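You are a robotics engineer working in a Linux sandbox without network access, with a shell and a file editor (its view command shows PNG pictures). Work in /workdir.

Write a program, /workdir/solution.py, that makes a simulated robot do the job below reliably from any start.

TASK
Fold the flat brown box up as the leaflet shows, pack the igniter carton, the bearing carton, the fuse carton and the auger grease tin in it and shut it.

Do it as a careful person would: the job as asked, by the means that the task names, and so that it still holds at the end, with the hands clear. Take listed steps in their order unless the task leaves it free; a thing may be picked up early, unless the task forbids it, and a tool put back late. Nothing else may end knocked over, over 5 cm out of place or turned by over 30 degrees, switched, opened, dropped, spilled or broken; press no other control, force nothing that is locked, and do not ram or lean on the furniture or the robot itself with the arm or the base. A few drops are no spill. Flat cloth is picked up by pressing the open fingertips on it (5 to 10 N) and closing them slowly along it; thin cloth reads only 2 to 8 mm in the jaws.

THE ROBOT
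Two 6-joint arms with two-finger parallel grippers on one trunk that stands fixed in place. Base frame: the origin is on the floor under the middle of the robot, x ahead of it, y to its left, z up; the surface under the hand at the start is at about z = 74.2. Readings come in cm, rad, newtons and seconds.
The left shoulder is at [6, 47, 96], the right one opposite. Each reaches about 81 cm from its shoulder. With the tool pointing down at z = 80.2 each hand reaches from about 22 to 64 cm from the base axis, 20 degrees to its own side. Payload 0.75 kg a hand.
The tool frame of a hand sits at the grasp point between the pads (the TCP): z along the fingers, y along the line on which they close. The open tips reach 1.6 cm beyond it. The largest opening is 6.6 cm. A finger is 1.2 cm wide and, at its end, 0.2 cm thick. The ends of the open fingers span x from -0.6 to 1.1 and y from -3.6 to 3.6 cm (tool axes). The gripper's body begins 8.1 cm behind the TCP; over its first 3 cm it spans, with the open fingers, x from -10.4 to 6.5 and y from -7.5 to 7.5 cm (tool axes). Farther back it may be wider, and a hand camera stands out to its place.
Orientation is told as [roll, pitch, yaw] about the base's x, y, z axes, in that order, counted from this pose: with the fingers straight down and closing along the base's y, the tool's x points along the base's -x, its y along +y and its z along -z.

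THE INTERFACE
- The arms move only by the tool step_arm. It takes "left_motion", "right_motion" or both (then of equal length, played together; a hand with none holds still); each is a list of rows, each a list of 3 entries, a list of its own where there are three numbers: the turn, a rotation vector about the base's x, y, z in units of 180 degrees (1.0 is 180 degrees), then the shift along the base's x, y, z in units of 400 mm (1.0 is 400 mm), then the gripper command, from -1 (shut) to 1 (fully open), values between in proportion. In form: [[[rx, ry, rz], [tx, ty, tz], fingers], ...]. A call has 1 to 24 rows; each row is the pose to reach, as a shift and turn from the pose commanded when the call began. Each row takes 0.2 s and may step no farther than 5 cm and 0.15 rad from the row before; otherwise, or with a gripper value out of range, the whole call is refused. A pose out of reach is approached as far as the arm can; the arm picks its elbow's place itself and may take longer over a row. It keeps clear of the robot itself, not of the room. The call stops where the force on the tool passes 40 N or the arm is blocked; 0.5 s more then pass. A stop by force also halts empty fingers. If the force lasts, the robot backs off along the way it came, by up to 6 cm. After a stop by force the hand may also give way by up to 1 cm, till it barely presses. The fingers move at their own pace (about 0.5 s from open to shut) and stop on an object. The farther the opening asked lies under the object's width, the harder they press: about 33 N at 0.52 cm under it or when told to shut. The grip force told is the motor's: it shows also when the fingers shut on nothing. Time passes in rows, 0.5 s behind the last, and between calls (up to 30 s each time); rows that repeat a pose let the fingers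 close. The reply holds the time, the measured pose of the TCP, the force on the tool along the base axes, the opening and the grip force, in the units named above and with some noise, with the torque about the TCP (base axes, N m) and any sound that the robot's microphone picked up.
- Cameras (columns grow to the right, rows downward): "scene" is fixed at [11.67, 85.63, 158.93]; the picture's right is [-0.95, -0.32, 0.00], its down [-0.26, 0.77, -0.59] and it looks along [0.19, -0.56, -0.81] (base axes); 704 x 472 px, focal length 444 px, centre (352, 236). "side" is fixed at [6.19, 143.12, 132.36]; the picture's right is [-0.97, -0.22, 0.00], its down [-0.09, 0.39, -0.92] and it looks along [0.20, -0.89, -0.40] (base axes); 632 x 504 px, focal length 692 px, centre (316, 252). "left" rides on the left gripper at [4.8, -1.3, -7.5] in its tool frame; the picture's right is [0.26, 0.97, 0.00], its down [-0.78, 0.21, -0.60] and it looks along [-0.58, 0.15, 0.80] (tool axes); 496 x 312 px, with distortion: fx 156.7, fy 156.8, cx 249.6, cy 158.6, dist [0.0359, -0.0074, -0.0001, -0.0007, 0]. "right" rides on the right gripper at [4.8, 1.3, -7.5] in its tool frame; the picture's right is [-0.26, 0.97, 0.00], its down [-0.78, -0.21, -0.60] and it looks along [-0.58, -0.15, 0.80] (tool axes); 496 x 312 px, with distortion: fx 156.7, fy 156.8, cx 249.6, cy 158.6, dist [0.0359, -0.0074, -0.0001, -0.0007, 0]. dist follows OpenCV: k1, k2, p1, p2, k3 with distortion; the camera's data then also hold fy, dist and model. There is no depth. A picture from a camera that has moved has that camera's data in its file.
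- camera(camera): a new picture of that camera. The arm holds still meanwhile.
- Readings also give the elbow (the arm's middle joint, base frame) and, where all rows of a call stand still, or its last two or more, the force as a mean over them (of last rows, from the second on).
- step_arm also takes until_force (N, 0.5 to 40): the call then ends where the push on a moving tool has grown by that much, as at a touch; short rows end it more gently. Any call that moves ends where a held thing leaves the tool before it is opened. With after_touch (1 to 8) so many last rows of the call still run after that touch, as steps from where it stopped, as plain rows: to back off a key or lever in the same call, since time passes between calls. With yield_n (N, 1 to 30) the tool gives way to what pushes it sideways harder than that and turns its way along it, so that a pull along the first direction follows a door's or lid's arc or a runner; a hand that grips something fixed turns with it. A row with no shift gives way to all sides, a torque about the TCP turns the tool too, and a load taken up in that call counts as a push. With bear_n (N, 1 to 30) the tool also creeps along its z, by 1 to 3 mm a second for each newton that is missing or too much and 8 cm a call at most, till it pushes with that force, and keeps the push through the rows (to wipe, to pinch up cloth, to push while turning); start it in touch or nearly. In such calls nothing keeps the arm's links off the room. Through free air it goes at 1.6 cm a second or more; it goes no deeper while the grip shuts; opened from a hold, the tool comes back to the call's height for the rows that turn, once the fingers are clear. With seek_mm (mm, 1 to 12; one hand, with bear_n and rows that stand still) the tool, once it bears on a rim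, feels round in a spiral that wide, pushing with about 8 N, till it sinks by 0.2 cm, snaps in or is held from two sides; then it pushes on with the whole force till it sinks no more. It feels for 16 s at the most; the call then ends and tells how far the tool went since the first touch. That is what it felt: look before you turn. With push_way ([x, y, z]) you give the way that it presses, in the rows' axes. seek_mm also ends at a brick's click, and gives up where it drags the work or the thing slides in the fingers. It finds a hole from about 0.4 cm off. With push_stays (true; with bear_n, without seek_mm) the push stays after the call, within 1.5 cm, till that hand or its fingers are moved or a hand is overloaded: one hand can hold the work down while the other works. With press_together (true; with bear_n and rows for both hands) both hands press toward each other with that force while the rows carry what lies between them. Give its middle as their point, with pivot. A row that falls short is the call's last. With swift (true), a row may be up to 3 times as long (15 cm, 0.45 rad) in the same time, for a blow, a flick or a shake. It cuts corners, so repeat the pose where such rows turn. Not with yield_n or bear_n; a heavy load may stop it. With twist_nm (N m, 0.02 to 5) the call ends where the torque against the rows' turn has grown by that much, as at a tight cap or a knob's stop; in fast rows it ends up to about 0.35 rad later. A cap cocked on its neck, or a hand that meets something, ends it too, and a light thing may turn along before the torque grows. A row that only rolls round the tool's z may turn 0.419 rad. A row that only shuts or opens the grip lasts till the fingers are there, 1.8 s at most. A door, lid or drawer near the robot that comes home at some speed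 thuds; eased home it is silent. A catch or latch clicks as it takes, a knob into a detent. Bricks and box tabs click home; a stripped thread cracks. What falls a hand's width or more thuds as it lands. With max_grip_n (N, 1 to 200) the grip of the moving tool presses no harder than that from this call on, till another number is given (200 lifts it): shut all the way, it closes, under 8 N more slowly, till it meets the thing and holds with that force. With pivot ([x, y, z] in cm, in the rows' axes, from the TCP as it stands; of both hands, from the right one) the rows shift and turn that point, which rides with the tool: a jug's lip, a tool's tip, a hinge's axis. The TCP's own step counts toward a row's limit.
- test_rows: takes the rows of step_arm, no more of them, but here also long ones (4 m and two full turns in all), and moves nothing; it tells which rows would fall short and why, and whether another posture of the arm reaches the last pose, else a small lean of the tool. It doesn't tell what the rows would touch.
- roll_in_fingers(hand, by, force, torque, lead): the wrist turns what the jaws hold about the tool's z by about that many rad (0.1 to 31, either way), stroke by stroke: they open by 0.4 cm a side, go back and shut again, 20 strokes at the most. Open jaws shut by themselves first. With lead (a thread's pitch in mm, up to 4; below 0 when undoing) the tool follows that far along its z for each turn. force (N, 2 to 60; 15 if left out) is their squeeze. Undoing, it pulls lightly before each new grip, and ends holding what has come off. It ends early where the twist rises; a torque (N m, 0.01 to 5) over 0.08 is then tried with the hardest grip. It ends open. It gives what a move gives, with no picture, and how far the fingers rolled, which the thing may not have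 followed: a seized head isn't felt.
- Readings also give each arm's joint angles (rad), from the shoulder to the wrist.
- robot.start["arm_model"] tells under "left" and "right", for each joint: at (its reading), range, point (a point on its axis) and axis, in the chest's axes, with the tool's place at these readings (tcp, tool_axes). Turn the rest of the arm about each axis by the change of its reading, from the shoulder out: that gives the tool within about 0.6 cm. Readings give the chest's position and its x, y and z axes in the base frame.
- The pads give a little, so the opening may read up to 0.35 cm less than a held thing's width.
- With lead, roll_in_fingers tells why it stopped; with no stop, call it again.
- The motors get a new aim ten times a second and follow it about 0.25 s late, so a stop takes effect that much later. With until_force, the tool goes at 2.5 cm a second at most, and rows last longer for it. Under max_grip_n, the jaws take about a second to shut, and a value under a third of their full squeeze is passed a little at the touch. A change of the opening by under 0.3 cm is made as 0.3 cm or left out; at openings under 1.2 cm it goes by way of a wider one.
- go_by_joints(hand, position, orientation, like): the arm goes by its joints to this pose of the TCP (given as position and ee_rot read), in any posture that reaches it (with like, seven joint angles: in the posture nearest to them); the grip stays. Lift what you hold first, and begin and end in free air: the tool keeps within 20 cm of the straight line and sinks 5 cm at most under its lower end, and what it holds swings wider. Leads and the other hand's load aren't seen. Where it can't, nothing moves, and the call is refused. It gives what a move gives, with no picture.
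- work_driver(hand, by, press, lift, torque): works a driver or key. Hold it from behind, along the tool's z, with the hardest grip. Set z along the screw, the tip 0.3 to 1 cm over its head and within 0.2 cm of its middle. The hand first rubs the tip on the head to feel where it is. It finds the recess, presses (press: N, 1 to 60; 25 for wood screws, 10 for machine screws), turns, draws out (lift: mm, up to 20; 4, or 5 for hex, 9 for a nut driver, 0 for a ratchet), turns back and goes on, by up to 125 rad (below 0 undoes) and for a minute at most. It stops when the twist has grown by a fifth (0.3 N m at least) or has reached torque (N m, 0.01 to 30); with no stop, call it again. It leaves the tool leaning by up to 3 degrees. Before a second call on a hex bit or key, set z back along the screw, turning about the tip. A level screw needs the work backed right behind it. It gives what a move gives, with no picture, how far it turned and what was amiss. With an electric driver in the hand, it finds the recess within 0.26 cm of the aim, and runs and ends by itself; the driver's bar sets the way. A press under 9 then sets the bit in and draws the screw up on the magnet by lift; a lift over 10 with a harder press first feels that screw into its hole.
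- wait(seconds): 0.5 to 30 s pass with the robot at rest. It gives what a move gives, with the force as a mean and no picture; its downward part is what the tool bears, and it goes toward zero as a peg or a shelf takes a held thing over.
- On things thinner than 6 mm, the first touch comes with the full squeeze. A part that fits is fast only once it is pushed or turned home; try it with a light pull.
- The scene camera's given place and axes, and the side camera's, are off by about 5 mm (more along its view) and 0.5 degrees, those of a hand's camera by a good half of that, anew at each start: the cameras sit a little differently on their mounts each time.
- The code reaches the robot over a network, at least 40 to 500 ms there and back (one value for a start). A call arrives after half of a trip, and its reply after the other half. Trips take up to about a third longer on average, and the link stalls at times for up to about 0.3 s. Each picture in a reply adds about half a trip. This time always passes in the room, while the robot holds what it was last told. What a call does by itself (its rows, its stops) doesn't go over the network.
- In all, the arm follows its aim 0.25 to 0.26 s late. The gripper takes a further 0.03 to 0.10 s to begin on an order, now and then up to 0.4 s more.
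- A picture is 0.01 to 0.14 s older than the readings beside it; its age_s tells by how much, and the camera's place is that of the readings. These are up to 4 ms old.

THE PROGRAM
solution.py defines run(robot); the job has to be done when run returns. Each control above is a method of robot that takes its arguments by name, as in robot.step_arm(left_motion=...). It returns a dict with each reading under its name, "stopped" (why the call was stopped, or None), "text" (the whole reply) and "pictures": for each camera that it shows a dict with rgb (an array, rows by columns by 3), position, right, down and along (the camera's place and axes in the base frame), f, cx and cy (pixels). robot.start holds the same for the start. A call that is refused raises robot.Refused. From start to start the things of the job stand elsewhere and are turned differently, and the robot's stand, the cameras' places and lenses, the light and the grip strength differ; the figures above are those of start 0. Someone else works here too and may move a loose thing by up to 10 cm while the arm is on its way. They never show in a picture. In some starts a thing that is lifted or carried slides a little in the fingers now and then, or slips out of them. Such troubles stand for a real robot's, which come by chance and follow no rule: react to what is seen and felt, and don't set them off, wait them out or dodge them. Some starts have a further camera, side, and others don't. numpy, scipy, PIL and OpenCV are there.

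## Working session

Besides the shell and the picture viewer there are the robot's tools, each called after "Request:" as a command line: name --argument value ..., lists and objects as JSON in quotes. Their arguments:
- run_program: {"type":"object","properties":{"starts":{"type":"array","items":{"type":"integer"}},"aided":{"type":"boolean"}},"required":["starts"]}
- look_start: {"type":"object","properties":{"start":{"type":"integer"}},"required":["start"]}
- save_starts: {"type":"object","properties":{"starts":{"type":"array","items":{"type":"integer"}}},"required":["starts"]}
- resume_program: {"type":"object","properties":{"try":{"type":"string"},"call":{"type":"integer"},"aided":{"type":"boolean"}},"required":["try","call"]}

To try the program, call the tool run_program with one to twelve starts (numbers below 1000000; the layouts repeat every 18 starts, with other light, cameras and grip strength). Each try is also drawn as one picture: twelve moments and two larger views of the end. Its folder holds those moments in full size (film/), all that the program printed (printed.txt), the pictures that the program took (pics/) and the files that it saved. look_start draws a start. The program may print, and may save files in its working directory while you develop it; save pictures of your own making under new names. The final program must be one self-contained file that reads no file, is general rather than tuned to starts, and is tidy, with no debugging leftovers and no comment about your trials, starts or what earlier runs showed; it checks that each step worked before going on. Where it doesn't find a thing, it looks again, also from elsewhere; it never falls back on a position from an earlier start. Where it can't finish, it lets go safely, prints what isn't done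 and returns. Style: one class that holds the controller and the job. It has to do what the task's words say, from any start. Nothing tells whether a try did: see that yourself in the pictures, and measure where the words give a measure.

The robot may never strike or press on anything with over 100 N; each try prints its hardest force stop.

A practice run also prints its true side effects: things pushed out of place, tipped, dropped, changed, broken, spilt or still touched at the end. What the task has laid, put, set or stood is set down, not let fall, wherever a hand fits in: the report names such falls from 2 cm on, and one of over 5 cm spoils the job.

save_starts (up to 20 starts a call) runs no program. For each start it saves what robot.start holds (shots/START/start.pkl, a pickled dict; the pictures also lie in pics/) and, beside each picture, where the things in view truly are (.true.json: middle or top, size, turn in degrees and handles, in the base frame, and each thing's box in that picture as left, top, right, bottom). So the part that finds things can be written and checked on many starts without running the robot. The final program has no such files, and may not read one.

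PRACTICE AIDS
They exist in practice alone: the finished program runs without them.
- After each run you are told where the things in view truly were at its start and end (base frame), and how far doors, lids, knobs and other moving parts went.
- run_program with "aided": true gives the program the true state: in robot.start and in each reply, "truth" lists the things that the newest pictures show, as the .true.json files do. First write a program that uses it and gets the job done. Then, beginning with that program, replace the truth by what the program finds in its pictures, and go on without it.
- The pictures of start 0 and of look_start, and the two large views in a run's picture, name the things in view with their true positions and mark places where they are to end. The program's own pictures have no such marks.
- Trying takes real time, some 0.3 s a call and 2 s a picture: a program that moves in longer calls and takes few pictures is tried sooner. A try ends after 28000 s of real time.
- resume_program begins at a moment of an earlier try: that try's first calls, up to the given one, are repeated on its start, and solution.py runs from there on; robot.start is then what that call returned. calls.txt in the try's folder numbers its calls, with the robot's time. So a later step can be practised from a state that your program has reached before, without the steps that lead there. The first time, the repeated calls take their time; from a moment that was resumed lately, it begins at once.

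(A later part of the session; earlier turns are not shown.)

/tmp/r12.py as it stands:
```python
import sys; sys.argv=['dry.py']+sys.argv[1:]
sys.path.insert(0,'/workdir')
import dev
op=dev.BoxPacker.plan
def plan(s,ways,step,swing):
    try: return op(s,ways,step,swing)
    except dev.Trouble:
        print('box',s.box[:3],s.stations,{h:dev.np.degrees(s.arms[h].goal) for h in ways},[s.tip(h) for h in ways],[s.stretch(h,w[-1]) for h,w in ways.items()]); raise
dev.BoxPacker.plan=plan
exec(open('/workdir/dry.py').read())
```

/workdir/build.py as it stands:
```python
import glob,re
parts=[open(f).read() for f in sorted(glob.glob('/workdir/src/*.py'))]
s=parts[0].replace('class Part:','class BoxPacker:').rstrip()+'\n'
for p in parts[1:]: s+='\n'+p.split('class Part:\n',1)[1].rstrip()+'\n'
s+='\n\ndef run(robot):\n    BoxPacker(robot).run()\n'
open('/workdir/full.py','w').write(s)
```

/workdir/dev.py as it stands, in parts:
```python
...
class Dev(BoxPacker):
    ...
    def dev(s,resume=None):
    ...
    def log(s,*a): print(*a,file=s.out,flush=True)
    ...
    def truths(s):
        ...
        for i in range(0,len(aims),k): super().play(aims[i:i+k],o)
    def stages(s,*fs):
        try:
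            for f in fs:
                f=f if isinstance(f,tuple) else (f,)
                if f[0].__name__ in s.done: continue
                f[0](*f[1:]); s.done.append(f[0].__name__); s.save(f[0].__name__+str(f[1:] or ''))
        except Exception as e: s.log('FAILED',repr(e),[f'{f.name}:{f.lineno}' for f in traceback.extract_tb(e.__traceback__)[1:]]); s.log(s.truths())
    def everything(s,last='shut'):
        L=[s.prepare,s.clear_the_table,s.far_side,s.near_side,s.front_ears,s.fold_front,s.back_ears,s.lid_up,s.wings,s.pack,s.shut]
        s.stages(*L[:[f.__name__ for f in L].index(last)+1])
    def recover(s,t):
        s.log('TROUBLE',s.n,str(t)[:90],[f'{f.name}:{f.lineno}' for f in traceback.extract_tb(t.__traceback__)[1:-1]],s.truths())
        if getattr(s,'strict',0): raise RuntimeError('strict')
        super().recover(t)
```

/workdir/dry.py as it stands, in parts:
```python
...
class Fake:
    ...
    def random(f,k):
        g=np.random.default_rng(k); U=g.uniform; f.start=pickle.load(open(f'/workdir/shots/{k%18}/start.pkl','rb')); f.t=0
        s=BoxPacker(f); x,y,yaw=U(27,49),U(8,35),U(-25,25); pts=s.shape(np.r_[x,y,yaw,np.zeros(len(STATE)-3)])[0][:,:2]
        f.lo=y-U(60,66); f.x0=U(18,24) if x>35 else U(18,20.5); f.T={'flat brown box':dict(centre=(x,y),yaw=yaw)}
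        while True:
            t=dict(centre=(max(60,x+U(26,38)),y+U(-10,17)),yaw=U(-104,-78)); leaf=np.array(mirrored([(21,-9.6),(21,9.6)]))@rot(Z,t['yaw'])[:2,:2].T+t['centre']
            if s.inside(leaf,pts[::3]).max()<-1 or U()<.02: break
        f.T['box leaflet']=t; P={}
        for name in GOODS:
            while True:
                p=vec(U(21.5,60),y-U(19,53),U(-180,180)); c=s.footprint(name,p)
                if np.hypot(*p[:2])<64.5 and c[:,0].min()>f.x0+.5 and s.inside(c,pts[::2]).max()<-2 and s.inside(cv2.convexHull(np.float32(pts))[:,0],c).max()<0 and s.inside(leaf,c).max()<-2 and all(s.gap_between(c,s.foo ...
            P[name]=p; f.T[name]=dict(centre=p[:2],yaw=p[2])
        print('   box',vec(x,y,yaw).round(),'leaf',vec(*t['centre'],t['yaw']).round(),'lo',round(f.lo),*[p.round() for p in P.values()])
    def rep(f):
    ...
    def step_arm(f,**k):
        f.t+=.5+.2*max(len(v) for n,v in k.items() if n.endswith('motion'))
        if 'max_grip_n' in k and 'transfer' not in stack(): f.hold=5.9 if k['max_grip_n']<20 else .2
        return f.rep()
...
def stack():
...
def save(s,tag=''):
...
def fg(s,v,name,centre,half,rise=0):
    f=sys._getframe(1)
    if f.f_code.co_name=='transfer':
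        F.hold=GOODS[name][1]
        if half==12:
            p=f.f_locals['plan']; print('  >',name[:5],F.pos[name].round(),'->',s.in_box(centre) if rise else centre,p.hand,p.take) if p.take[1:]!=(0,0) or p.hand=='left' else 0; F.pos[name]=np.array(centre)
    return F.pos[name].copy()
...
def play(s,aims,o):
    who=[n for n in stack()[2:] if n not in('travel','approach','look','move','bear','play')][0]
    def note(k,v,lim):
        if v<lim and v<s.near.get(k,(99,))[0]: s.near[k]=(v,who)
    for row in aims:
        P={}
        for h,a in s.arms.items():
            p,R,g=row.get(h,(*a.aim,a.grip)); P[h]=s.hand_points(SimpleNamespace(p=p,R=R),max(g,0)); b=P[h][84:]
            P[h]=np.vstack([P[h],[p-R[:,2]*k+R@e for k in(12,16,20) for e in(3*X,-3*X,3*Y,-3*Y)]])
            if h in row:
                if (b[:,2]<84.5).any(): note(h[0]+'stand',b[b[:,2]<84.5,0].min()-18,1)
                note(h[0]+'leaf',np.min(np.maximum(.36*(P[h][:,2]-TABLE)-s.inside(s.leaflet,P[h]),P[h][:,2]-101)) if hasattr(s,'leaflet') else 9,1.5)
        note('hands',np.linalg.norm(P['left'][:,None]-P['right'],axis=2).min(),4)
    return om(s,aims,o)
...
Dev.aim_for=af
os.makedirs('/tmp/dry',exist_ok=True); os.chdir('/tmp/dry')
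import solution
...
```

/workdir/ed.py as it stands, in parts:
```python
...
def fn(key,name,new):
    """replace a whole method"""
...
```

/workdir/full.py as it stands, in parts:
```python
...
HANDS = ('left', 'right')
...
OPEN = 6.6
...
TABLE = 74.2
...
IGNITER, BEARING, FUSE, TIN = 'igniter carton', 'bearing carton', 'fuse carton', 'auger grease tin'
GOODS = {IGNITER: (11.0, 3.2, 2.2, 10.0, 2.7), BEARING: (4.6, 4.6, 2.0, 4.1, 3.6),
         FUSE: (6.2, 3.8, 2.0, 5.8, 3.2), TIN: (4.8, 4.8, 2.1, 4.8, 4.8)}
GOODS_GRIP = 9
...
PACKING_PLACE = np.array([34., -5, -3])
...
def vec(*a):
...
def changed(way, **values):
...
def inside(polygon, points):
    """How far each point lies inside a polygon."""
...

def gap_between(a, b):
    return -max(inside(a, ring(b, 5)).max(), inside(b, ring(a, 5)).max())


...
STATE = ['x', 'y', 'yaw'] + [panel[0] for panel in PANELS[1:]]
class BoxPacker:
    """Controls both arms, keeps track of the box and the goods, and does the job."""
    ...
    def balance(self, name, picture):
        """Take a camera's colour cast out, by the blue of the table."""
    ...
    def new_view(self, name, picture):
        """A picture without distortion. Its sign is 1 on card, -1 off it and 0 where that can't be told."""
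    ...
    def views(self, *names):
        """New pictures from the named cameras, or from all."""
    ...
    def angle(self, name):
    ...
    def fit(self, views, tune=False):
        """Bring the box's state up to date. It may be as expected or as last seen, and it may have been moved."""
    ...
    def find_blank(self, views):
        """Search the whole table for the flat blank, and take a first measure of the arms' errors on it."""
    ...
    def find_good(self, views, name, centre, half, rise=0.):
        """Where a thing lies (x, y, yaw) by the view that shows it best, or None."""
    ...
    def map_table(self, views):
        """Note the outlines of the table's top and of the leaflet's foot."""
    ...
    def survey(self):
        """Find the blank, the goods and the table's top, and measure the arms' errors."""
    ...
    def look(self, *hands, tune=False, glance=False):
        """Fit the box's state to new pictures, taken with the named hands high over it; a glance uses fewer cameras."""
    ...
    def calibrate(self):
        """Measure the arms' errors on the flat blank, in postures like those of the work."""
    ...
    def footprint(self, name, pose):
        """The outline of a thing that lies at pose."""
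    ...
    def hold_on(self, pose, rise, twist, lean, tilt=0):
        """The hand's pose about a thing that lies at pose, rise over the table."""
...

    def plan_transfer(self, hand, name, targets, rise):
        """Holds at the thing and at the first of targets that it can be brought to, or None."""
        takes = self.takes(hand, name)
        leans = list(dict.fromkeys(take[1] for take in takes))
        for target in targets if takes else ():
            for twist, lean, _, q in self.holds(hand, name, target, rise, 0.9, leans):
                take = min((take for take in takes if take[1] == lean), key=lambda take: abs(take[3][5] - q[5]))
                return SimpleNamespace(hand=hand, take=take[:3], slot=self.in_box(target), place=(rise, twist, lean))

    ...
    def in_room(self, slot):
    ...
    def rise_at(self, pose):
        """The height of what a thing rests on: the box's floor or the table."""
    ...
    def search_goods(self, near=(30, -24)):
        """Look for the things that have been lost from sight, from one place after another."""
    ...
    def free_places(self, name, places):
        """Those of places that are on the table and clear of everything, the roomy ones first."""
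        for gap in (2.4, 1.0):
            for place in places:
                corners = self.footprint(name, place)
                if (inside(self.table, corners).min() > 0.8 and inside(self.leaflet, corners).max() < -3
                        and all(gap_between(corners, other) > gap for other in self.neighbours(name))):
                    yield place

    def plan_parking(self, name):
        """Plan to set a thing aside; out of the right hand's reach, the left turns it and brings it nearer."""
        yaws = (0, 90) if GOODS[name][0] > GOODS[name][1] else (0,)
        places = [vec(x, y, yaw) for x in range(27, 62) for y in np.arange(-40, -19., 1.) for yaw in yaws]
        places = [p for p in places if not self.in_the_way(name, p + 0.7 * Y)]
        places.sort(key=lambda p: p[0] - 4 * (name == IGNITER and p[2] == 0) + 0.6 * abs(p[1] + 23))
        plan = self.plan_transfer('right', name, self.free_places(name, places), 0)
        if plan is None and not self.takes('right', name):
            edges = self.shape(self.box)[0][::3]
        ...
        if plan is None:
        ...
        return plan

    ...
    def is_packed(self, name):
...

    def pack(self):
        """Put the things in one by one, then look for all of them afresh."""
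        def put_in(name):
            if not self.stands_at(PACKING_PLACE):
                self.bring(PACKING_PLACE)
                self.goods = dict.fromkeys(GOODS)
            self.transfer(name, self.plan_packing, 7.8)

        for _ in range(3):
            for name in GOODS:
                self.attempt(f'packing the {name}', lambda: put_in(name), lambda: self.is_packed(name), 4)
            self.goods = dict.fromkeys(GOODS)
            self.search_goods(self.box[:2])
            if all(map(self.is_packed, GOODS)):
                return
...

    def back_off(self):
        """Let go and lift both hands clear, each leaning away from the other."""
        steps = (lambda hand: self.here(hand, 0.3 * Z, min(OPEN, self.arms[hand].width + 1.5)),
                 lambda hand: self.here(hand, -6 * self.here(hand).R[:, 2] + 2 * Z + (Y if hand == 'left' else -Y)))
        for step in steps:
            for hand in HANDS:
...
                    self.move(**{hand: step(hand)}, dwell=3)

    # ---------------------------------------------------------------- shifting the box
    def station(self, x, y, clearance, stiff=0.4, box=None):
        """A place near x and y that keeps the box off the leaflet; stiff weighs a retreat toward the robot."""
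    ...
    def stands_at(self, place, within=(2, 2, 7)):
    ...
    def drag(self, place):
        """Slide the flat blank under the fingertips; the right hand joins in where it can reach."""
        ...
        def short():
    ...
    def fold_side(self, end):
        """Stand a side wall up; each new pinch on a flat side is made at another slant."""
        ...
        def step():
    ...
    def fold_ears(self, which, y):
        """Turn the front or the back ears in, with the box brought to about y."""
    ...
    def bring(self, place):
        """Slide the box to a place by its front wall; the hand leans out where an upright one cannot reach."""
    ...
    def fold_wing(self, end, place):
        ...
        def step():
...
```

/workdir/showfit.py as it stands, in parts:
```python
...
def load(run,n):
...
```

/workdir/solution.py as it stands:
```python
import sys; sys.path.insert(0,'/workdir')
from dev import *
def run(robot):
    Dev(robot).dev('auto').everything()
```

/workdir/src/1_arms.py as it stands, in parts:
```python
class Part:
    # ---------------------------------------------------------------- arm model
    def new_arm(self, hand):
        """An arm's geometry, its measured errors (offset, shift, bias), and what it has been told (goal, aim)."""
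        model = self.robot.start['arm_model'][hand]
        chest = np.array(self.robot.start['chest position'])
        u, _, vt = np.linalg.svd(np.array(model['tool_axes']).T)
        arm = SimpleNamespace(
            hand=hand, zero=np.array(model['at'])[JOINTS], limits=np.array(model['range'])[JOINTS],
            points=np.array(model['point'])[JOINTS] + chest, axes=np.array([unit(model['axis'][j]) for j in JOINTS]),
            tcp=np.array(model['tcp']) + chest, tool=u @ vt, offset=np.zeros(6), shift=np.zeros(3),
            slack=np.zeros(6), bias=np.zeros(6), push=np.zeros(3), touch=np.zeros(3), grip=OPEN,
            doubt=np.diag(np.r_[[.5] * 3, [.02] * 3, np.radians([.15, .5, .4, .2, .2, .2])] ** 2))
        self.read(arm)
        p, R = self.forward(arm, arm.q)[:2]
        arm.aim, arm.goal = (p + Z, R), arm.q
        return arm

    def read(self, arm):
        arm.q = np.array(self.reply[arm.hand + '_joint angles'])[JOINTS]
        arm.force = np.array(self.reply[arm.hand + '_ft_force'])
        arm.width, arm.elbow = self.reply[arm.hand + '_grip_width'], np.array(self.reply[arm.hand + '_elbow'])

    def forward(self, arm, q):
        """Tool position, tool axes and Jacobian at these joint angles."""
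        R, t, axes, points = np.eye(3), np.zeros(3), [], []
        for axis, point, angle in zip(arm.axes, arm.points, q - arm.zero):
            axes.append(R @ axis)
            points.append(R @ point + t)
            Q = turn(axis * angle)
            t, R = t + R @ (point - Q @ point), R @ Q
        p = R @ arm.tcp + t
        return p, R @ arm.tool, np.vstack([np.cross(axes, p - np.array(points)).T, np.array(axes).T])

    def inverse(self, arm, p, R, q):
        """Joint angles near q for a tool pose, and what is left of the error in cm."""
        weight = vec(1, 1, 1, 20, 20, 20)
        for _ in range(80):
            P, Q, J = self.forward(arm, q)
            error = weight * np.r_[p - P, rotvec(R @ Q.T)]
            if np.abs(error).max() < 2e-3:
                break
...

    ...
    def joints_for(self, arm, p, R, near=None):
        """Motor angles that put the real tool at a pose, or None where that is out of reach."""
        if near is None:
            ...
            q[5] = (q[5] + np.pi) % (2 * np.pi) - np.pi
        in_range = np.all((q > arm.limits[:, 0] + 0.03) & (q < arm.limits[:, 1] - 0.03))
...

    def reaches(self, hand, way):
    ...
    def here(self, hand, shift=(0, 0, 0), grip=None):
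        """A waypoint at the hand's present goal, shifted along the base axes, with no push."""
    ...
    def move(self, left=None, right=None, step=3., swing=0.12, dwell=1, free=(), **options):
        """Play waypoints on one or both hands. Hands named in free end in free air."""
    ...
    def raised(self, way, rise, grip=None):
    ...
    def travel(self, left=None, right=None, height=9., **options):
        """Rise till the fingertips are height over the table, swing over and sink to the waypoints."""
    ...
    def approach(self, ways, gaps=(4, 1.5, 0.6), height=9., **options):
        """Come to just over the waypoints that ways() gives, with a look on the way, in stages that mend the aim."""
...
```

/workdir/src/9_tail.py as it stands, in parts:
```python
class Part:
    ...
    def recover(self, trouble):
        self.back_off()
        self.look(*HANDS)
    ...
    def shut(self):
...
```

```bash
cd /workdir && cat > e1.py <<'E'
from ed import *
fn('3','transfer','''
    def line_up(self, name, choose, height):
        """Bring a hand over a thing till its camera shows it where expected; gives choose's plan, None if packed."""
        for back in (8.5, 8.5, 12, 6.5, 10):
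            self.search_goods()
            if self.angle('front') > 83 and self.is_packed(name):
                return None
            plan, before = choose(name), self.goods[name]
            take = self.hold_on(before, 0, *plan.take)
            over = changed(take, p=take.p - back * take.R[:, 2], grip=OPEN)
            self.travel(**{plan.hand: over}, height=height, max_grip_n=GOODS_GRIP)
            now = self.goods[name] = self.find_good(self.views(plan.hand), name, before, 17, self.rise_at(before))
            if now is not None:
                turned = 0 if name == TIN else (now[2] - before[2] + 45) % 90 - 45
                if np.linalg.norm(now[:2] - before[:2]) < 1.2 and abs(turned) < 8:
                    now[2] = before[2] + turned
                    return plan
        raise RuntimeError(f'the {name} cannot be got hold of')

    def transfer(self, name, choose, height):
        """Pick a thing up and set it down where choose(name) plans to, passing height over the table."""
        plan = self.line_up(name, choose, height)
        if plan is None:
            return
        hand, pose, width = plan.hand, self.goods[name], GOODS[name][1]
        take = self.hold_on(pose, self.rise_at(pose), *plan.take)

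        def place(rise=0., grip=None):
            return self.raised(self.hold_on(self.in_room(plan.slot), *plan.place), rise, grip)

        def held():
            return abs(self.arms[hand].width - width) < 0.6

        self.move(**{hand: self.raised(take, 2.6, min(OPEN, width + 2))}, free=[hand])
        self.move(**{hand: take}, step=1.5, free=[hand])
        self.move(**{hand: self.raised(take, 0, 0)}, dwell=7)
        base = np.insert(self.footprint(name, pose), 2, TABLE + self.rise_at(pose), axis=1)
        self.goods[name], self.carrying = None, (base - take.p) @ take.R
        try:
            if not held():
                raise RuntimeError(f'the {name} is not between the fingers')
            if plan.place[0]:
                self.approach(lambda: {hand: place()}, gaps=(5.6, 1.2), height=height)
            else:
                self.travel(**{hand: place(1.2)}, height=height)
            self.move(**{hand: place(-0.1)}, step=0.5)
        except RuntimeError:
            if held():
                self.travel(**{hand: take}, height=height)
            raise
        finally:
            self.carrying = None
        self.move(**{hand: place(0, min(OPEN, width + 0.9))}, dwell=3)
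        self.move(**{hand: place(4)}, step=1.5)
        self.move(**{hand: [place(7), place(9, OPEN)]}, free=[hand])
        self.goods[name] = self.find_good(self.views(hand), name, self.in_room(plan.slot), 12, plan.place[0])
''')
fn('3','back_off','')
fn('3','pack','''
    def pack(self):
        """Put the things in one by one, then look for all of them afresh."""
        def put_in(name):
            if not self.stands_at(PACKING_PLACE):
                self.bring(PACKING_PLACE)
                self.goods = dict.fromkeys(GOODS)
            self.transfer(name, self.plan_packing, 7.8)

        self.attempt('bringing the box up', lambda: self.bring(PACKING_PLACE), lambda: self.stands_at(PACKING_PLACE))
        for _ in range(3):
            for name in GOODS:
                self.attempt(f'packing the {name}', lambda: put_in(name), lambda: self.is_packed(name), 4)
            self.goods = dict.fromkeys(GOODS)
            self.search_goods(self.box[:2])
            if all(map(self.is_packed, GOODS)):
                return
        raise RuntimeError('not all the things are in the box')
''')
s=open('/workdir/src/1_arms.py').read().rstrip()+'''

    def back_off(self):
        """Let go and lift both hands clear, each leaning away from the other."""
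        for hand in HANDS:
            with suppress(RuntimeError):
                self.move(**{hand: self.here(hand, 0.3 * Z, min(OPEN, self.arms[hand].width + 1.5))}, dwell=3)
        for hand, aside in zip(HANDS, (Y, -Y)):
            with suppress(RuntimeError):
                self.move(**{hand: self.here(hand, 2 * Z + aside - 6 * self.here(hand).R[:, 2])}, dwell=3)
'''
open('/workdir/src/1_arms.py','w').write(s)
fn('6','lid_up','''
    def fold_back(self):
        self.attempt('raising the back wall', self.raise_lid, lambda: self.angle('back') > 22)
''')
fn('6','wings','''
    def fold_lid_edges(self):
        self.fold_wing('far', vec(37.5, 2, 11))
        self.fold_wing('near', vec(35, 2, -13))
        self.attempt('bending the flap', self.bend_flap, lambda: self.angle('flap') > 42)
''')
open('/workdir/src/9_tail.py','w').write('''class Part:
    # ---------------------------------------------------------------- the job
    def attempt(self, what, step, done, tries=3):
        """Repeat a step till it is seen to be done."""
        for _ in range(tries):
            if done():
                return
            try:
                step()
            except RuntimeError:
                self.recover()
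        if not done():
            raise RuntimeError(f'{what} did not succeed')

    def recover(self):
        self.back_off()
        self.look(*HANDS)

    def prepare(self):
        """Find everything, and choose where the blank is to lie while each of its sides is folded."""
        self.survey()
        far_side_up = np.where(np.equal(STATE, 'far side'), 90., 0)
        self.stations = {'far': self.station(32.5, 7.3, 4), 'near': self.station(39.7, 5, 0.5, 8, far_side_up)}
        self.free_line = min(-19, self.stations['near'][1] - 22.5)

    def far_side(self):
        self.drag(self.stations['far'])
        self.calibrate()
        self.fold_side('far')

    def stages(self):
        return [('finding the things', self.prepare),
                ('making room on the table', self.clear_the_table),
                ('folding the far side', self.far_side),
                ('folding the near side', lambda: self.fold_side('near')),
                ('folding the front ears', lambda: self.fold_ears('front', 7)),
                ('folding the front wall', self.fold_front),
                ('folding the back ears', lambda: self.fold_ears('back', 1)),
                ('folding the back wall', self.fold_back),
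                ("folding the lid's wings and flap", self.fold_lid_edges),
                ('packing', self.pack),
                ('shutting the lid', lambda: self.attempt('shutting the lid', self.shut_lid, self.is_shut, 4))]

    def run(self):
        stages = self.stages()
        for i, (_, stage) in enumerate(stages):
            try:
                stage()
            except (RuntimeError, ValueError, cv2.error, self.robot.Refused) as trouble:
                with suppress(self.robot.Refused):
                    self.back_off()
                print(f"Stopped: {trouble}. Not done: {', '.join(what for what, _ in stages[i:])}.")
                return
        print('The box is folded, packed and shut.')
''')
# dev shim
s=open('/workdir/dev.py').read()
i=s.index('    def stages(s,*fs):')
s=s[:i]+'''    def everything(s,last='shut'):
        names='prepare clear_the_table far_side near_side front_ears fold_front back_ears lid_up wings pack shut'.split()
        try:
            for n,(_,f) in list(zip(names,s.stages()))[:names.index(last)+1]:
                if n in s.done: continue
                f(); s.done.append(n); s.save(n)
        except Exception as e: s.log('FAILED',repr(e),[f'{f.name}:{f.lineno}' for f in traceback.extract_tb(e.__traceback__)[1:]]); s.log(s.truths())
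    def recover(s):
        t=sys.exc_info()[1]
        s.log('TROUBLE',s.n,str(t)[:90],[f'{f.name}:{f.lineno}' for f in traceback.extract_tb(t.__traceback__)[1:-1]],s.truths())
        if getattr(s,'strict',0): raise KeyError('strict')
        super().recover()
Trouble=RuntimeError
'''
open('/workdir/dev.py','w').write(s)
s=open('/workdir/dry.py').read().replace('s.inside(','inside(').replace('s.gap_between(','gap_between(').replace("if f.f_code.co_name=='transfer':","if f.f_code.co_name in('transfer','line_up'):").replace("and 'transfer' not in stack()","and 'line_up' not in stack()")
open('/workdir/dry.py','w').write(s)
E
python3 e1.py && python3 build.py && awk 'length>120 {print FNR": "$0}' full.py; python3 dry.py 0 3 7 9 14 r5 r25 r94 > /tmp/after.txt; diff /tmp/before.txt /tmp/after.txt | cut -c1-200 | head -50; python3 /tmp/r12.py r12 r126 | grep -v "^==" | cut -c1-400
```

```text
2,16c2,3
< == prepare calls 4 pics 8 clock 15 l j2<8 j3>84 j5>56 j4<16 j6<86 r j2<24 j3>61 j5>45 j4<20 j6<69
<   > auger [48. -9. 30.] -> [ 35. -23.   0.] right (20, 12, 0)
<   > ignit [  25.   -4. -105.] -> [ 46. -23.   0.] right (180, 0, 12)
<   > fuse  [ 46.   7. 137.] -> [28. -4. 55.] left (180, 12, 0)
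< == clear_the_table calls 50 pics 18 clock 96 r j2<55 j3>54 j5>20 j4<20 j6<69 l j2<50 j3>64 j5>46 j4<14 j6<68
< == far_side calls 106 pics 49 clock 212 l j2<49 j3>68 j5>19 j4<78 j6<165 r j2<57 j3>54 j5>22 j4<82 j6<146 hands 2.6 sweep_side
< == near_side calls 154 pics 70 clock 294 l j2<43 j3>79 j5>19 j4<61 j6<152 r j2<53 j3>72 j5>20 j4<50 j6<63 hands 3.0 break_side lstand 0.8 shut rstand 0.6 shut
< == front_ears calls 180 pics 94 clock 358 l j2<43 j3>80 j5>22 j4<62 j6<120 r j2<57 j3>55 j5>19 j4<44 j6<74 hands 3.2 bend_ear rstand 0.5 bend_ear
< == fold_front calls 214 pics 111 clock 418 l j2<46 j3>73 j5>27 j4<62 j6<116 r j2<52 j3>62 j5>29 j4<59 j6<57 hands 2.3 lift_front
< == back_ears calls 240 pics 135 clock 478 r j2<49 j3>64 j5>32 j4<29 j6<56 l j2<47 j3>77 j5>17 j4<63 j6<102 lstand 0.7 bend_ear
< == lid_up calls 258 pics 145 clock 514 l j2<35 j3>55 j5>39 j4<62 j6<54 r j2<43 j3>75 j5>32 j4<29 j6<52
< == wings calls 333 pics 207 clock 651 r j2<55 j3>54 j5>40 j4<18 j6<69 l j2<35 j3>88 j5>30 j4<76 j6<105
<   > beari [ 27. -23.   0.] -> [5.9 3.7 0. ] right (270, 12, 0)
< == pack calls 374 pics 228 clock 721 r j2<54 j3>55 j5>38 j4<17 j6<151
< == shut calls 392 pics 239 clock 765 l j2<34 j3>89 j5>30 j4<79 j6<140 r j2<31 j3>64 j5>28 j4<94 j6<56
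---
> FAILED error("OpenCV(4.12.0) :-1: error: (-5:Bad argument) in function 'pointPolygonTest'\n> Overload resolution failed:\n>  - contour is not a numpy array, neither a scalar\n>  - Expected Ptr<cv::U
> 
18,32c5,6
< == prepare calls 4 pics 8 clock 15 l j2<13 j3>76 j5>56 j4<16 j6<86 r j2<19 j3>73 j5>45 j4<20 j6<69
<   > beari [ 23.  -6. -85.] -> [ 50. -23.   0.] right (270, 12, 0)
<   > auger [ 44.  -5. 112.] -> [ 58. -23.   0.] right (300, 12, 0)
< == clear_the_table calls 42 pics 16 clock 88 r j2<50 j3>66 j5>31 j4<20 j6<129
< == far_side calls 98 pics 47 clock 205 l j2<45 j3>75 j5>18 j4<87 j6<169 r j2<59 j3>50 j5>21 j4<82 j6<146 hands 2.7 sweep_side
< == near_side calls 146 pics 68 clock 287 l j2<46 j3>75 j5>16 j4<59 j6<154 r j2<51 j3>77 j5>19 j4<50 j6<69 lleaf 0.1 carry hands 3.0 break_side lstand 0.8 shut rstand 0.6 shut
< == front_ears calls 172 pics 92 clock 351 l j2<46 j3>75 j5>22 j4<62 j6<122 r j2<57 j3>55 j5>19 j4<44 j6<74 lleaf 0.4 carry hands 3.2 bend_ear rstand 0.5 bend_ear
< == fold_front calls 206 pics 109 clock 411 l j2<46 j3>73 j5>27 j4<62 j6<116 r j2<52 j3>62 j5>29 j4<59 j6<56 hands 2.3 lift_front
< == back_ears calls 232 pics 133 clock 471 r j2<49 j3>64 j5>32 j4<29 j6<56 l j2<47 j3>76 j5>17 j4<62 j6<102 lstand 0.7 bend_ear
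< == lid_up calls 250 pics 143 clock 507 l j2<35 j3>55 j5>39 j4<62 j6<54 r j2<43 j3>75 j5>32 j4<29 j6<52
< == wings calls 325 pics 205 clock 644 r j2<55 j3>54 j5>40 j4<18 j6<68 l j2<35 j3>88 j5>30 j4<76 j6<105
<   > beari [ 50. -23.   0.] -> [5.9 3.7 0. ] right (0, 12, 0)
<   > auger [ 58. -23.   0.] -> [ 4. -3.  0.] right (60, 12, 0)
< == pack calls 366 pics 226 clock 711 r j2<52 j3>59 j5>31 j4<17 j6<65
< == shut calls 384 pics 237 clock 756 l j2<34 j3>89 j5>30 j4<79 j6<140 r j2<31 j3>64 j5>28 j4<94 j6<56
---
> FAILED error("OpenCV(4.12.0) :-1: error: (-5:Bad argument) in function 'pointPolygonTest'\n> Overload resolution failed:\n>  - contour is not a numpy array, neither a scalar\n>  - Expected Ptr<cv::U
> 
34,46c8,9
< == prepare calls 4 pics 8 clock 16 l j2<12 j3>89 j5>56 j4<16 j6<86 r j2<24 j3>53 j5>45 j4<20 j6<69
<   > fuse  [42. -2. 94.] -> [ 56. -24.  90.] right (0, 12, 0)
< == clear_the_table calls 40 pics 16 clock 77 r j2<53 j3>61 j5>31 j4<20 j6<76
< == far_side calls 96 pics 47 clock 194 l j2<48 j3>69 j5>19 j4<80 j6<165 r j2<63 j3>41 j5>22 j4<82 j6<146 hands 2.6 sweep_side
< == near_side calls 144 pics 68 clock 276 l j2<45 j3>76 j5>18 j4<62 j6<160 r j2<54 j3>70 j5>22 j4<45 j6<79 hands 2.9 break_side lstand 0.7 shut
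< == front_ears calls 170 pics 92 clock 340 l j2<45 j3>77 j5>22 j4<62 j6<131 r j2<57 j3>55 j5>19 j4<44 j6<74 hands 3.2 bend_ear rstand 0.5 bend_ear
< == fold_front calls 204 pics 109 clock 400 l j2<46 j3>73 j5>27 j4<62 j6<116 r j2<52 j3>62 j5>29 j4<59 j6<56 hands 2.3 lift_front
< == back_ears calls 230 pics 133 clock 460 r j2<49 j3>64 j5>32 j4<29 j6<56 l j2<47 j3>77 j5>17 j4<62 j6<102 lstand 0.7 bend_ear
< == lid_up calls 248 pics 143 clock 496 l j2<35 j3>55 j5>39 j4<62 j6<54 r j2<43 j3>75 j5>32 j4<29 j6<52
< == wings calls 323 pics 205 clock 633 r j2<55 j3>54 j5>40 j4<18 j6<68 l j2<35 j3>88 j5>30 j4<76 j6<105 lleaf 1.2 bend_wing
<   > beari [ 27. -23.   0.] -> [5.9 3.7 0. ] right (270, 12, 0)
START r12
   box [ 33.  34. -16.] leaf [  61.   42. -101.] lo -28 [  56.  -15. -179.] [ 42.  11. -87.] [ 38.  -1. -11.] [  57.    6. -112.]
FAILED error("OpenCV(4.12.0) :-1: error: (-5:Bad argument) in function 'pointPolygonTest'\n> Overload resolution failed:\n>  - contour is not a numpy array, neither a scalar\n>  - Expected Ptr<cv::UMat> for argument 'contour'\n") ['prepare:1640', 'survey:798', 'travel:415', 'move:338', 'play:91', 'inside:95']

START r126
   box [ 27.  33. -22.] leaf [  60.   44. -101.] lo -32 [  26.   -2. -116.] [ 40. -10. -60.] [ 59. -16. 154.] [ 33.  -2. -21.]
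FAILED error("OpenCV(4.12.0) :-1: error: (-5:Bad argument) in function 'pointPolygonTest'\n> Overload resolution failed:\n>  - contour is not a numpy array, neither a scalar\n>  - Expected Ptr<cv::UMat> for argument 'contour'\n") ['prepare:1640', 'survey:798', 'travel:415', 'move:338', 'play:91', 'inside:95']
```

```bash
cd /workdir && sed -i "s/if hasattr(s,'leaflet') else 9/if s.leaflet is not None else 9/" dry.py && python3 dry.py 0 3 7 9 14 r5 r25 r94 > /tmp/after.txt; diff /tmp/before.txt /tmp/after.txt | cut -c1-200 | head -50; python3 /tmp/r12.py r12 r126 | grep -v "^==" | cut -c1-400
```

```text
13c13
< == wings calls 333 pics 207 clock 651 r j2<55 j3>54 j5>40 j4<18 j6<69 l j2<35 j3>88 j5>30 j4<76 j6<105
---
> == wings calls 326 pics 200 clock 640 r j2<55 j3>54 j5>40 j4<18 j6<69 l j2<35 j3>88 j5>30 j4<76 j6<105
15c15
< == pack calls 374 pics 228 clock 721 r j2<54 j3>55 j5>38 j4<17 j6<151
---
> == pack calls 374 pics 228 clock 721 r j2<54 j3>55 j5>38 j4<17 j6<151 l j2<-10 j3>109 j5>72 j4<25 j6<15
28c28
< == wings calls 325 pics 205 clock 644 r j2<55 j3>54 j5>40 j4<18 j6<68 l j2<35 j3>88 j5>30 j4<76 j6<105
---
> == wings calls 318 pics 198 clock 633 r j2<55 j3>54 j5>40 j4<18 j6<68 l j2<35 j3>88 j5>30 j4<76 j6<105
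31c31
< == pack calls 366 pics 226 clock 711 r j2<52 j3>59 j5>31 j4<17 j6<65
---
> == pack calls 366 pics 226 clock 711 r j2<52 j3>59 j5>31 j4<17 j6<68 l j2<-10 j3>109 j5>72 j4<25 j6<15
43c43
< == wings calls 323 pics 205 clock 633 r j2<55 j3>54 j5>40 j4<18 j6<68 l j2<35 j3>88 j5>30 j4<76 j6<105 lleaf 1.2 bend_wing
---
> == wings calls 316 pics 198 clock 622 r j2<55 j3>54 j5>40 j4<18 j6<68 l j2<35 j3>88 j5>30 j4<76 j6<105 lleaf 1.2 bend_wing
45c45
< == pack calls 364 pics 226 clock 703 r j2<53 j3>57 j5>38 j4<17 j6<151
---
> == pack calls 364 pics 226 clock 703 r j2<53 j3>57 j5>38 j4<17 j6<151 l j2<-10 j3>109 j5>72 j4<25 j6<15
57c57
< == wings calls 306 pics 201 clock 604 r j2<55 j3>54 j5>40 j4<18 j6<68 l j2<35 j3>88 j5>30 j4<76 j6<105 lleaf 0.2 bend_wing
---
> == wings calls 299 pics 194 clock 594 r j2<55 j3>54 j5>40 j4<18 j6<68 l j2<35 j3>88 j5>30 j4<76 j6<105 lleaf 0.2 bend_wing
59c59
< == pack calls 349 pics 222 clock 685 r j2<50 j3>64 j5>30 j4<40 j6<124
---
> == pack calls 349 pics 222 clock 685 r j2<50 j3>64 j5>30 j4<40 j6<124 l j2<-10 j3>109 j5>72 j4<25 j6<15
70c70
< == wings calls 314 pics 203 clock 616 r j2<55 j3>54 j5>40 j4<18 j6<68 l j2<35 j3>88 j5>30 j4<76 j6<105
---
> == wings calls 307 pics 196 clock 606 r j2<55 j3>54 j5>40 j4<18 j6<68 l j2<35 j3>88 j5>30 j4<76 j6<105
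72c72
< == pack calls 355 pics 224 clock 686 r j2<52 j3>59 j5>30 j4<17 j6<151
---
> == pack calls 355 pics 224 clock 686 r j2<52 j3>59 j5>30 j4<17 j6<151 l j2<-10 j3>109 j5>72 j4<25 j6<15
86c86
< == wings calls 323 pics 205 clock 633 r j2<55 j3>54 j5>40 j4<18 j6<68 l j2<35 j3>88 j5>30 j4<76 j6<105
---
> == wings calls 316 pics 198 clock 623 r j2<55 j3>54 j5>40 j4<18 j6<68 l j2<35 j3>88 j5>30 j4<76 j6<105
88c88
< == pack calls 364 pics 226 clock 699 r j2<52 j3>59 j5>26 j4<17 j6<65
---
> == pack calls 364 pics 226 clock 699 r j2<52 j3>59 j5>26 j4<17 j6<68 l j2<-10 j3>109 j5>72 j4<25 j6<15
100c100
< == wings calls 296 pics 199 clock 583 r j2<55 j3>54 j5>40 j4<18 j6<68 l j2<35 j3>88 j5>30 j4<76 j6<105
START r12
   box [ 33.  34. -16.] leaf [  61.   42. -101.] lo -28 [  56.  -15. -179.] [ 42.  11. -87.] [ 38.  -1. -11.] [  57.    6. -112.]
  > ignit [  56.  -15. -179.] -> [ 27. -24.   0.] right (180, 22, 0)
BACK OFF RuntimeError('the fuse carton cannot be set aside') ['clear_the_table', 'transfer', 'line_up', 'plan_parking']
START r126
   box [ 27.  33. -22.] leaf [  60.   44. -101.] lo -32 [  26.   -2. -116.] [ 40. -10. -60.] [ 59. -16. 154.] [ 33.  -2. -21.]
  > fuse  [ 59. -16. 154.] -> [ 29. -26.  90.] right (180, 40, 0)
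  > ignit [  26.   -2. -116.] -> [ 55. -24.   0.] right (180, 0, 12)
box [31.5  5.3  8. ] {'far': array([31.5,  5.3,  8. ]), 'near': array([40.95,  1.  , 12.  ])} {'left': array([ 46.13,  41.23,  86.66,  -9.91,  47.21, 150.51]), 'right': array([ 47.1 ,  52.55,  67.56,  22.09,  39.23, -67.6 ])} [array([9.1 , 6.  , 0.24]), array([ 9.1 , -6.  ,  0.24])] [np.float64(44.70633013307406), np.float64(49.97436623662883)]
TROUBLE 78 the left hand cannot reach [41.4 12.8 77.1] ['step:1241', 'bs:65', 'break_side:1169', 'move:334', 'plan:6'] 
FAILED KeyError('strict') ['far_side:1648', 'fold_side:1243', 'attempt:1630', 'recover:78']
```

```bash
cd /workdir && python3 - <<'E'
s=open('dry.py').read()
s=s.replace("os.makedirs('/tmp/dry'","""if os.environ.get('JIT'):
    G=np.random.default_rng(int(os.environ['JIT']))
    def jit(name,tol):
        o=getattr(BoxPacker,name)
        def f(s,*a):
            b=s.box[:3].copy(); o(s,*a)
            if np.any(b!=s.box[:3]): s.box[:3]=a[-1]+G.uniform(-1,1,3)*tol
        setattr(Dev,name,f)
    jit('drag',vec(.7,1.5,3)); jit('carry',vec(.45,1.2,2.5))
    ofb=Dev.find_blank
    def fb2(s,v):
        for a in s.arms.values(): a.offset=np.radians(G.normal(size=6)*[1,.7,.7,2.5,2,3])
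        return ofb(s,v)
    Dev.find_blank=fb2
os.makedirs('/tmp/dry'""")
open('dry.py','w').write(s)
E
(JIT=1 python3 dry.py $(seq 0 17) $(seq 0 17) $(seq 0 17) $(seq 0 17)  > /tmp/d0.txt 2>&1 & JIT=2 python3 dry.py $(seq -f r%g 200 269) > /tmp/d1.txt 2>&1; wait); grep -c "== shut" /tmp/d[01].txt; cat /tmp/d[01].txt | awk '/^START/{s=$2} /^TROUBLE|^BACK OFF/{print s,$0}' | cut -c1-200
```

```text
/tmp/d0.txt:70
/tmp/d1.txt:65
2 TROUBLE 72 the left hand cannot reach [43.  14.8 77.1] ['step:1241', 'bs:65', 'break_side:1169', 'move:334'] 
9 TROUBLE 54 the left hand cannot reach [43.3 14.3 77.1] ['step:1241', 'bs:65', 'break_side:1169', 'move:334'] 
r228 TROUBLE 54 the left hand cannot reach [43.2 15.2 77.1] ['step:1241', 'bs:65', 'break_side:1169', 'move:334'] 
r249 BACK OFF RuntimeError('the auger grease tin cannot be set aside') ['clear_the_table', 'transfer', 'line_up', 'plan_parking']
r255 TROUBLE 78 the left hand cannot reach [43.4 14.4 77.1] ['step:1241', 'bs:65', 'break_side:1169', 'move:334'] 
```

```bash
cd /workdir && cat /tmp/d1.txt | awk '/^START/{s=$2} /^   box/{b=$0} /^FAILED|^BACK/{print s,b; print $0}' | cut -c1-260
```

```text
r213    box [41. 27. -5.] leaf [  77.   40. -102.] lo -35 [ 52.  -3. -44.] [ 33. -26. -52.] [  57.  -24. -100.] [ 51. -13. -35.]
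FAILED RuntimeError('the left hand cannot reach [33.6 33.9 90.7]') ['far_side:1647', 'calibrate:833', 'travel:413']
r228    box [42. 20.  0.] leaf [ 71.  21. -79.] lo -42 [  37.  -18. -171.] [ 47. -23. 151.] [57. -6. 16.] [ 36. -25.  26.]
FAILED KeyError('strict') ['far_side:1648', 'fold_side:1243', 'attempt:1630', 'recover:78']
r249    box [48. 35. 22.] leaf [ 85.  25. -95.] lo -26 [39.  8.  2.] [ 36.   0. -42.] [ 28. -12.  35.] [  49.   -9. -150.]
BACK OFF RuntimeError('the auger grease tin cannot be set aside') ['clear_the_table', 'transfer', 'line_up', 'plan_parking']
r255    box [45. 21. 14.] leaf [ 79.  15. -79.] lo -43 [ 30. -18.  45.] [ 48. -13. -62.] [ 35.  -4. -60.] [ 50.  -6. -62.]
FAILED KeyError('strict') ['far_side:1648', 'fold_side:1243', 'attempt:1630', 'recover:78']
r265    box [34. 10. 15.] leaf [ 64.  16. -78.] lo -54 [ 35. -21.  43.] [ 45. -28.  38.] [ 44. -42.  44.] [ 39. -38. 114.]
FAILED RuntimeError('the left hand cannot reach [33.6 33.9 90.7]') ['far_side:1647', 'calibrate:833', 'travel:413']
```

```bash
cd /workdir && cat > e1.py <<'E'
from ed import *
rep('1','''        in_range = np.all((q > arm.limits[:, 0] + 0.03) & (q < arm.limits[:, 1] - 0.03))
        return q if in_range and error < 0.05 and q[2] > 0.3 and q[4] > 0.12 else None
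''','''        held = np.clip(q, arm.limits[:, 0] + 0.03, arm.limits[:, 1] - 0.03)
        in_range = np.all(held[:5] == q[:5]) and abs(held[5] - q[5]) < 0.25
        return held if in_range and error < 0.05 and q[2] > 0.3 and q[4] > 0.12 else None
''')
rep('1','''"""Motor angles that put the real tool at a pose, or None where that is out of reach."""''','''"""Motor angles that put the real tool at a pose, or None; the last joint may fall a little short."""''')
rep('3',"np.arange(-40, -19., 1.)","np.arange(-40, -19, 0.5)")
fn('9','attempt','''
    def attempt(self, what, step, done=None, tries=3):
        """Repeat a step till done() sees that it has worked; a step that checks itself needs no done."""
        for _ in range(tries):
            if done and done():
                return
            try:
                step()
                if not done:
                    return
            except RuntimeError:
                self.recover()
        if not (done and done()):
            raise RuntimeError(f'{what} did not succeed')
''')
fn('9','far_side','''
    def far_side(self):
        self.attempt('sliding the blank into place', lambda: self.drag(self.stations['far']))
        self.attempt('measuring the arms', self.calibrate)
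        self.fold_side('far')
''')
E
python3 e1.py; python3 build.py; (JIT=1 python3 dry.py $(seq 0 17) $(seq 0 17) $(seq 0 17) $(seq 0 17)  > /tmp/d0.txt 2>&1 & JIT=2 python3 dry.py $(seq -f r%g 200 269) > /tmp/d1.txt 2>&1; wait); grep -c "== shut" /tmp/d[01].txt; cat /tmp/d[01].txt | awk '/^START/{s=$2} /^TROUBLE|^BACK OFF|^FAILED/{print s,$0}' | cut -c1-200;  cat /tmp/d[01].txt | grep -o "^== [a-z_]*\|[lr] j2<[-0-9]* j3>[0-9]* j5>[0-9]* j4<[0-9]* j6<[0-9]*" | tr '<>' '  ' | awk '/^==/{s=$2;next}{k=s" "$1; if(!(k in a)){a[k]=-99;b[k]=999;c[k]=999;d[k]=0;e[k]=0}; if($3>a[k])a[k]=$3; if($5<b[k])b[k]=$5; if($7<c[k])c[k]=$7; if($9>d[k])d[k]=$9; if($11>e[k])e[k]=$11} END{for(k in a)print k,"j2<"a[k],"j3>"b[k],"j5>"c[k],"j4<"d[k],"j6<"e[k]}' | sort
```

```text
/tmp/d0.txt:72
/tmp/d1.txt:69
r249 BACK OFF RuntimeError('the auger grease tin cannot be set aside') ['clear_the_table', 'transfer', 'line_up', 'plan_parking']
back_ears l j2<51 j3>70 j5>12 j4<72 j6<112
back_ears r j2<53 j3>58 j5>26 j4<35 j6<66
clear_the_table l j2<63 j3>50 j5>15 j4<55 j6<115
clear_the_table r j2<64 j3>42 j5>17 j4<135 j6<160
far_side l j2<52 j3>61 j5>12 j4<91 j6<173
far_side r j2<66 j3>33 j5>15 j4<88 j6<155
fold_front l j2<49 j3>66 j5>21 j4<69 j6<124
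fold_front r j2<56 j3>56 j5>22 j4<68 j6<67
front_ears l j2<49 j3>69 j5>17 j4<69 j6<143
front_ears r j2<62 j3>47 j5>13 j4<50 j6<84
lid_up l j2<39 j3>47 j5>34 j4<75 j6<62
lid_up r j2<46 j3>70 j5>26 j4<35 j6<59
near_side l j2<48 j3>72 j5>13 j4<69 j6<168
near_side r j2<57 j3>65 j5>14 j4<57 j6<91
pack l j2<-8 j3>108 j5>67 j4<31 j6<21
pack r j2<56 j3>52 j5>18 j4<40 j6<157
prepare l j2<33 j3>37 j5>56 j4<16 j6<86
prepare r j2<29 j3>53 j5>45 j4<20 j6<69
shut l j2<37 j3>86 j5>22 j4<87 j6<149
shut r j2<34 j3>56 j5>21 j4<104 j6<66
wings l j2<37 j3>84 j5>24 j4<85 j6<115
wings r j2<60 j3>51 j5>34 j4<26 j6<75
```

```bash
cd /workdir && cat > /tmp/tab.py <<'E'
import sys; sys.path.insert(0,'/workdir')
from dev import *
import os
seen={}
for d in sorted(glob.glob('/workdir/runs/07[2-6]_start*')):
    fs=sorted(glob.glob(d+'/state_*.pkl'),key=lambda f:int(f.split('_')[-1][:-4]))
    if not fs: continue
    S=pickle.load(open(fs[0],'rb')); n=int(d.split('start')[1])%18
    t=S['table']; lo=[min(y for y in np.arange(-60,0,.5) if inside(t,[(x,y)])[0]>=0) for x in (30,45,55)]
    seen[n]=(S['box'][:3].round(),lo,round(S['box'][1]-lo[1]),t[:,0].min())
for n in sorted(seen): print(n,*seen[n])
E
python3 /tmp/tab.py
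```

```text
0 [31. 32. -3.] [np.float64(-30.5), np.float64(-30.5), np.float64(-30.5)] 63 18.5
1 [43. 11.  9.] [np.float64(-55.0), np.float64(-55.0), np.float64(-55.5)] 66 23.5
2 [35. 28.  4.] [np.float64(-35.0), np.float64(-35.0), np.float64(-35.0)] 63 19.5
3 [ 34.  25. -19.] [np.float64(-35.0), np.float64(-35.0), np.float64(-35.0)] 60 19.0
4 [36.  9.  3.] [np.float64(-51.0), np.float64(-50.5), np.float64(-50.5)] 59 23.0
5 [48. 28. 20.] [np.float64(-35.0), np.float64(-35.0), np.float64(-35.0)] 63 23.0
6 [ 39.  18. -10.] [np.float64(-40.0), np.float64(-40.0), np.float64(-40.0)] 58 18.5
7 [30. 24.  9.] [np.float64(-35.0), np.float64(-35.0), np.float64(-35.0)] 59 19.0
8 [28. 28.  5.] [np.float64(-35.0), np.float64(-35.0), np.float64(-35.0)] 63 19.0
9 [29. 14. 22.] [np.float64(-50.5), np.float64(-50.5), np.float64(-50.5)] 65 18.5
10 [38. 10.  1.] [np.float64(-50.0), np.float64(-50.0), np.float64(-50.0)] 60 18.5
11 [34. 12.  9.] [np.float64(-44.5), np.float64(-44.5), np.float64(-44.5)] 57 18.0
12 [40. 10. 24.] [np.float64(-55.0), np.float64(-55.0), np.float64(-54.5)] 65 22.0
13 [34. -5. -2.] [np.float64(-40.5), np.float64(-40.5), np.float64(-40.5)] 36 18.5
15 [ 30.  16. -20.] [np.float64(-45.0), np.float64(-45.0), np.float64(-45.0)] 61 19.5
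16 [32. 15. -1.] [np.float64(-50.0), np.float64(-50.0), np.float64(-50.0)] 65 18.0
17 [39. 25. 11.] [np.float64(-41.0), np.float64(-41.0), np.float64(-41.0)] 66 19.0
```

```bash
cd /workdir && cat > e1.py <<'E'
from ed import *
rep('3',"for gap in (2.4, 1.0):","for gap, margin in ((2.4, 0.8), (1.0, 0.8), (1.0, -0.5)):")
rep('3',"(inside(self.table, corners).min() > 0.8 and","(inside(self.table, corners).min() > margin and")
E
python3 e1.py; python3 build.py; python3 dry.py r249 r141 r12 r125 r126 | grep -v "^== [^s]" | cut -c1-200; awk 'length>120 {print FNR": "$0}' full.py; cat > /tmp/cmp.py <<'E'
import sys; sys.path.insert(0,'/workdir')
import pickle,glob,numpy as np,importlib
from types import SimpleNamespace
A=importlib.import_module('pre_tidy'); B=importlib.import_module('full')
for n in (0,3,7,11,14):
    st=pickle.load(open(f'/workdir/shots/{n}/start.pkl','rb')); o=[]
    for M in (A,B):
        s=M.BoxPacker(SimpleNamespace(start=st)); V=[]
        for k,p in st['pictures'].items(): s.balance(k,p); V.append(s.new_view(k,p))
        ok=s.find_blank(V); s.map_table(V); g=[s.find_good(V,k,(42,-15),36) for k in M.GOODS]
        o.append(np.r_[ok,s.box,s.errors,s.fit(V),s.box,np.concatenate([x for x in g if x is not None])])
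    print(n,len(o[0]),len(o[1]),np.abs(o[0]-o[1]).max() if len(o[0])==len(o[1]) else None,o[1][0])
E
python3 /tmp/cmp.py
```

```text
START r249
   box [48. 35. 22.] leaf [ 85.  25. -95.] lo -26 [39.  8.  2.] [ 36.   0. -42.] [ 28. -12.  35.] [  49.   -9. -150.]
  > auger [  49.   -9. -150.] -> [ 35. -23.   0.] right (200, 12, 0)
  > beari [ 36.   0. -42.] -> [ 43.  -22.5   0. ] right (90, 12, 0)
  > ignit [39.  8.  2.] -> [ 54. -23.   0.] right (0, 22, 12)
  > beari [ 43. -22.   0.] -> [5.9 3.7 0. ] right (0, 12, 0)
== shut calls 389 pics 244 clock 753 l j2<34 j3>89 j5>30 j4<79 j6<140 r j2<31 j3>64 j5>28 j4<94 j6<56
START r141
   box [ 43.  35. -25.] leaf [ 76.  35. -96.] lo -26 [ 42. -10.  85.] [ 45.   9. -89.] [ 27. -18. -75.] [ 57.  -2. 107.]
  > fuse  [ 27. -18. -75.] -> [ 27. -23.   0.] right (180, 12, 0)
  > auger [ 57.  -2. 107.] -> [ 50.  -22.5   0. ] right (300, 40, 0)
  > beari [ 45.   9. -89.] -> [ 58. -23.   0.] right (180, 40, 0)
  > beari [ 58. -23.   0.] -> [5.9 3.7 0. ] right (0, 12, 0)
== shut calls 389 pics 244 clock 761 l j2<34 j3>89 j5>30 j4<79 j6<140 r j2<31 j3>64 j5>28 j4<94 j6<56
START r12
   box [ 33.  34. -16.] leaf [  61.   42. -101.] lo -28 [  56.  -15. -179.] [ 42.  11. -87.] [ 38.  -1. -11.] [  57.    6. -112.]
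  > ignit [  56.  -15. -179.] -> [ 27. -24.   0.] right (180, 22, 0)
  > fuse  [ 38.  -1. -11.] -> [ 38.  -24.5   0. ] right (0, 12, 0)
  > auger [  57.    6. -112.] -> [28. -4. 55.] left (60, 32, 0)
  > beari [ 42.  11. -87.] -> [ 51.  -24.5   0. ] right (180, 40, 0)
  > beari [ 51. -25.   0.] -> [5.9 3.7 0. ] right (0, 12, 0)
== shut calls 402 pics 246 clock 787 l j2<34 j3>89 j5>30 j4<79 j6<140 r j2<31 j3>64 j5>28 j4<94 j6<56
START r125
   box [46. 21. -5.] leaf [ 81.  33. -81.] lo -40 [ 22. -20.  94.] [  39.  -12. -169.] [ 52. -14. 128.] [ 44. -28. 107.]
BACK OFF RuntimeError('the igniter carton cannot be set aside') ['clear_the_table', 'transfer', 'line_up', 'plan_parking']
START r126
   box [ 27.  33. -22.] leaf [  60.   44. -101.] lo -32 [  26.   -2. -116.] [ 40. -10. -60.] [ 59. -16. 154.] [ 33.  -2. -21.]
  > fuse  [ 59. -16. 154.] -> [ 27.  -24.5   0. ] right (180, 40, 0)
  > ignit [  26.   -2. -116.] -> [ 54. -24.   0.] right (180, 0, 12)
  > beari [ 35. -24.   0.] -> [5.9 3.7 0. ] right (0, 12, 0)
== shut calls 391 pics 244 clock 765 l j2<34 j3>89 j5>30 j4<79 j6<140 r j2<31 j3>64 j5>28 j4<94 j6<56
0 90 90 0.0 1.0
3 90 90 0.0 1.0
7 90 90 0.0 1.0
11 90 90 0.0 1.0
14 90 90 0.0 1.0
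```

```bash
cd /workdir && cp full.py solution.py && cp full.py safe_3.py
```

```text
(no output)
```

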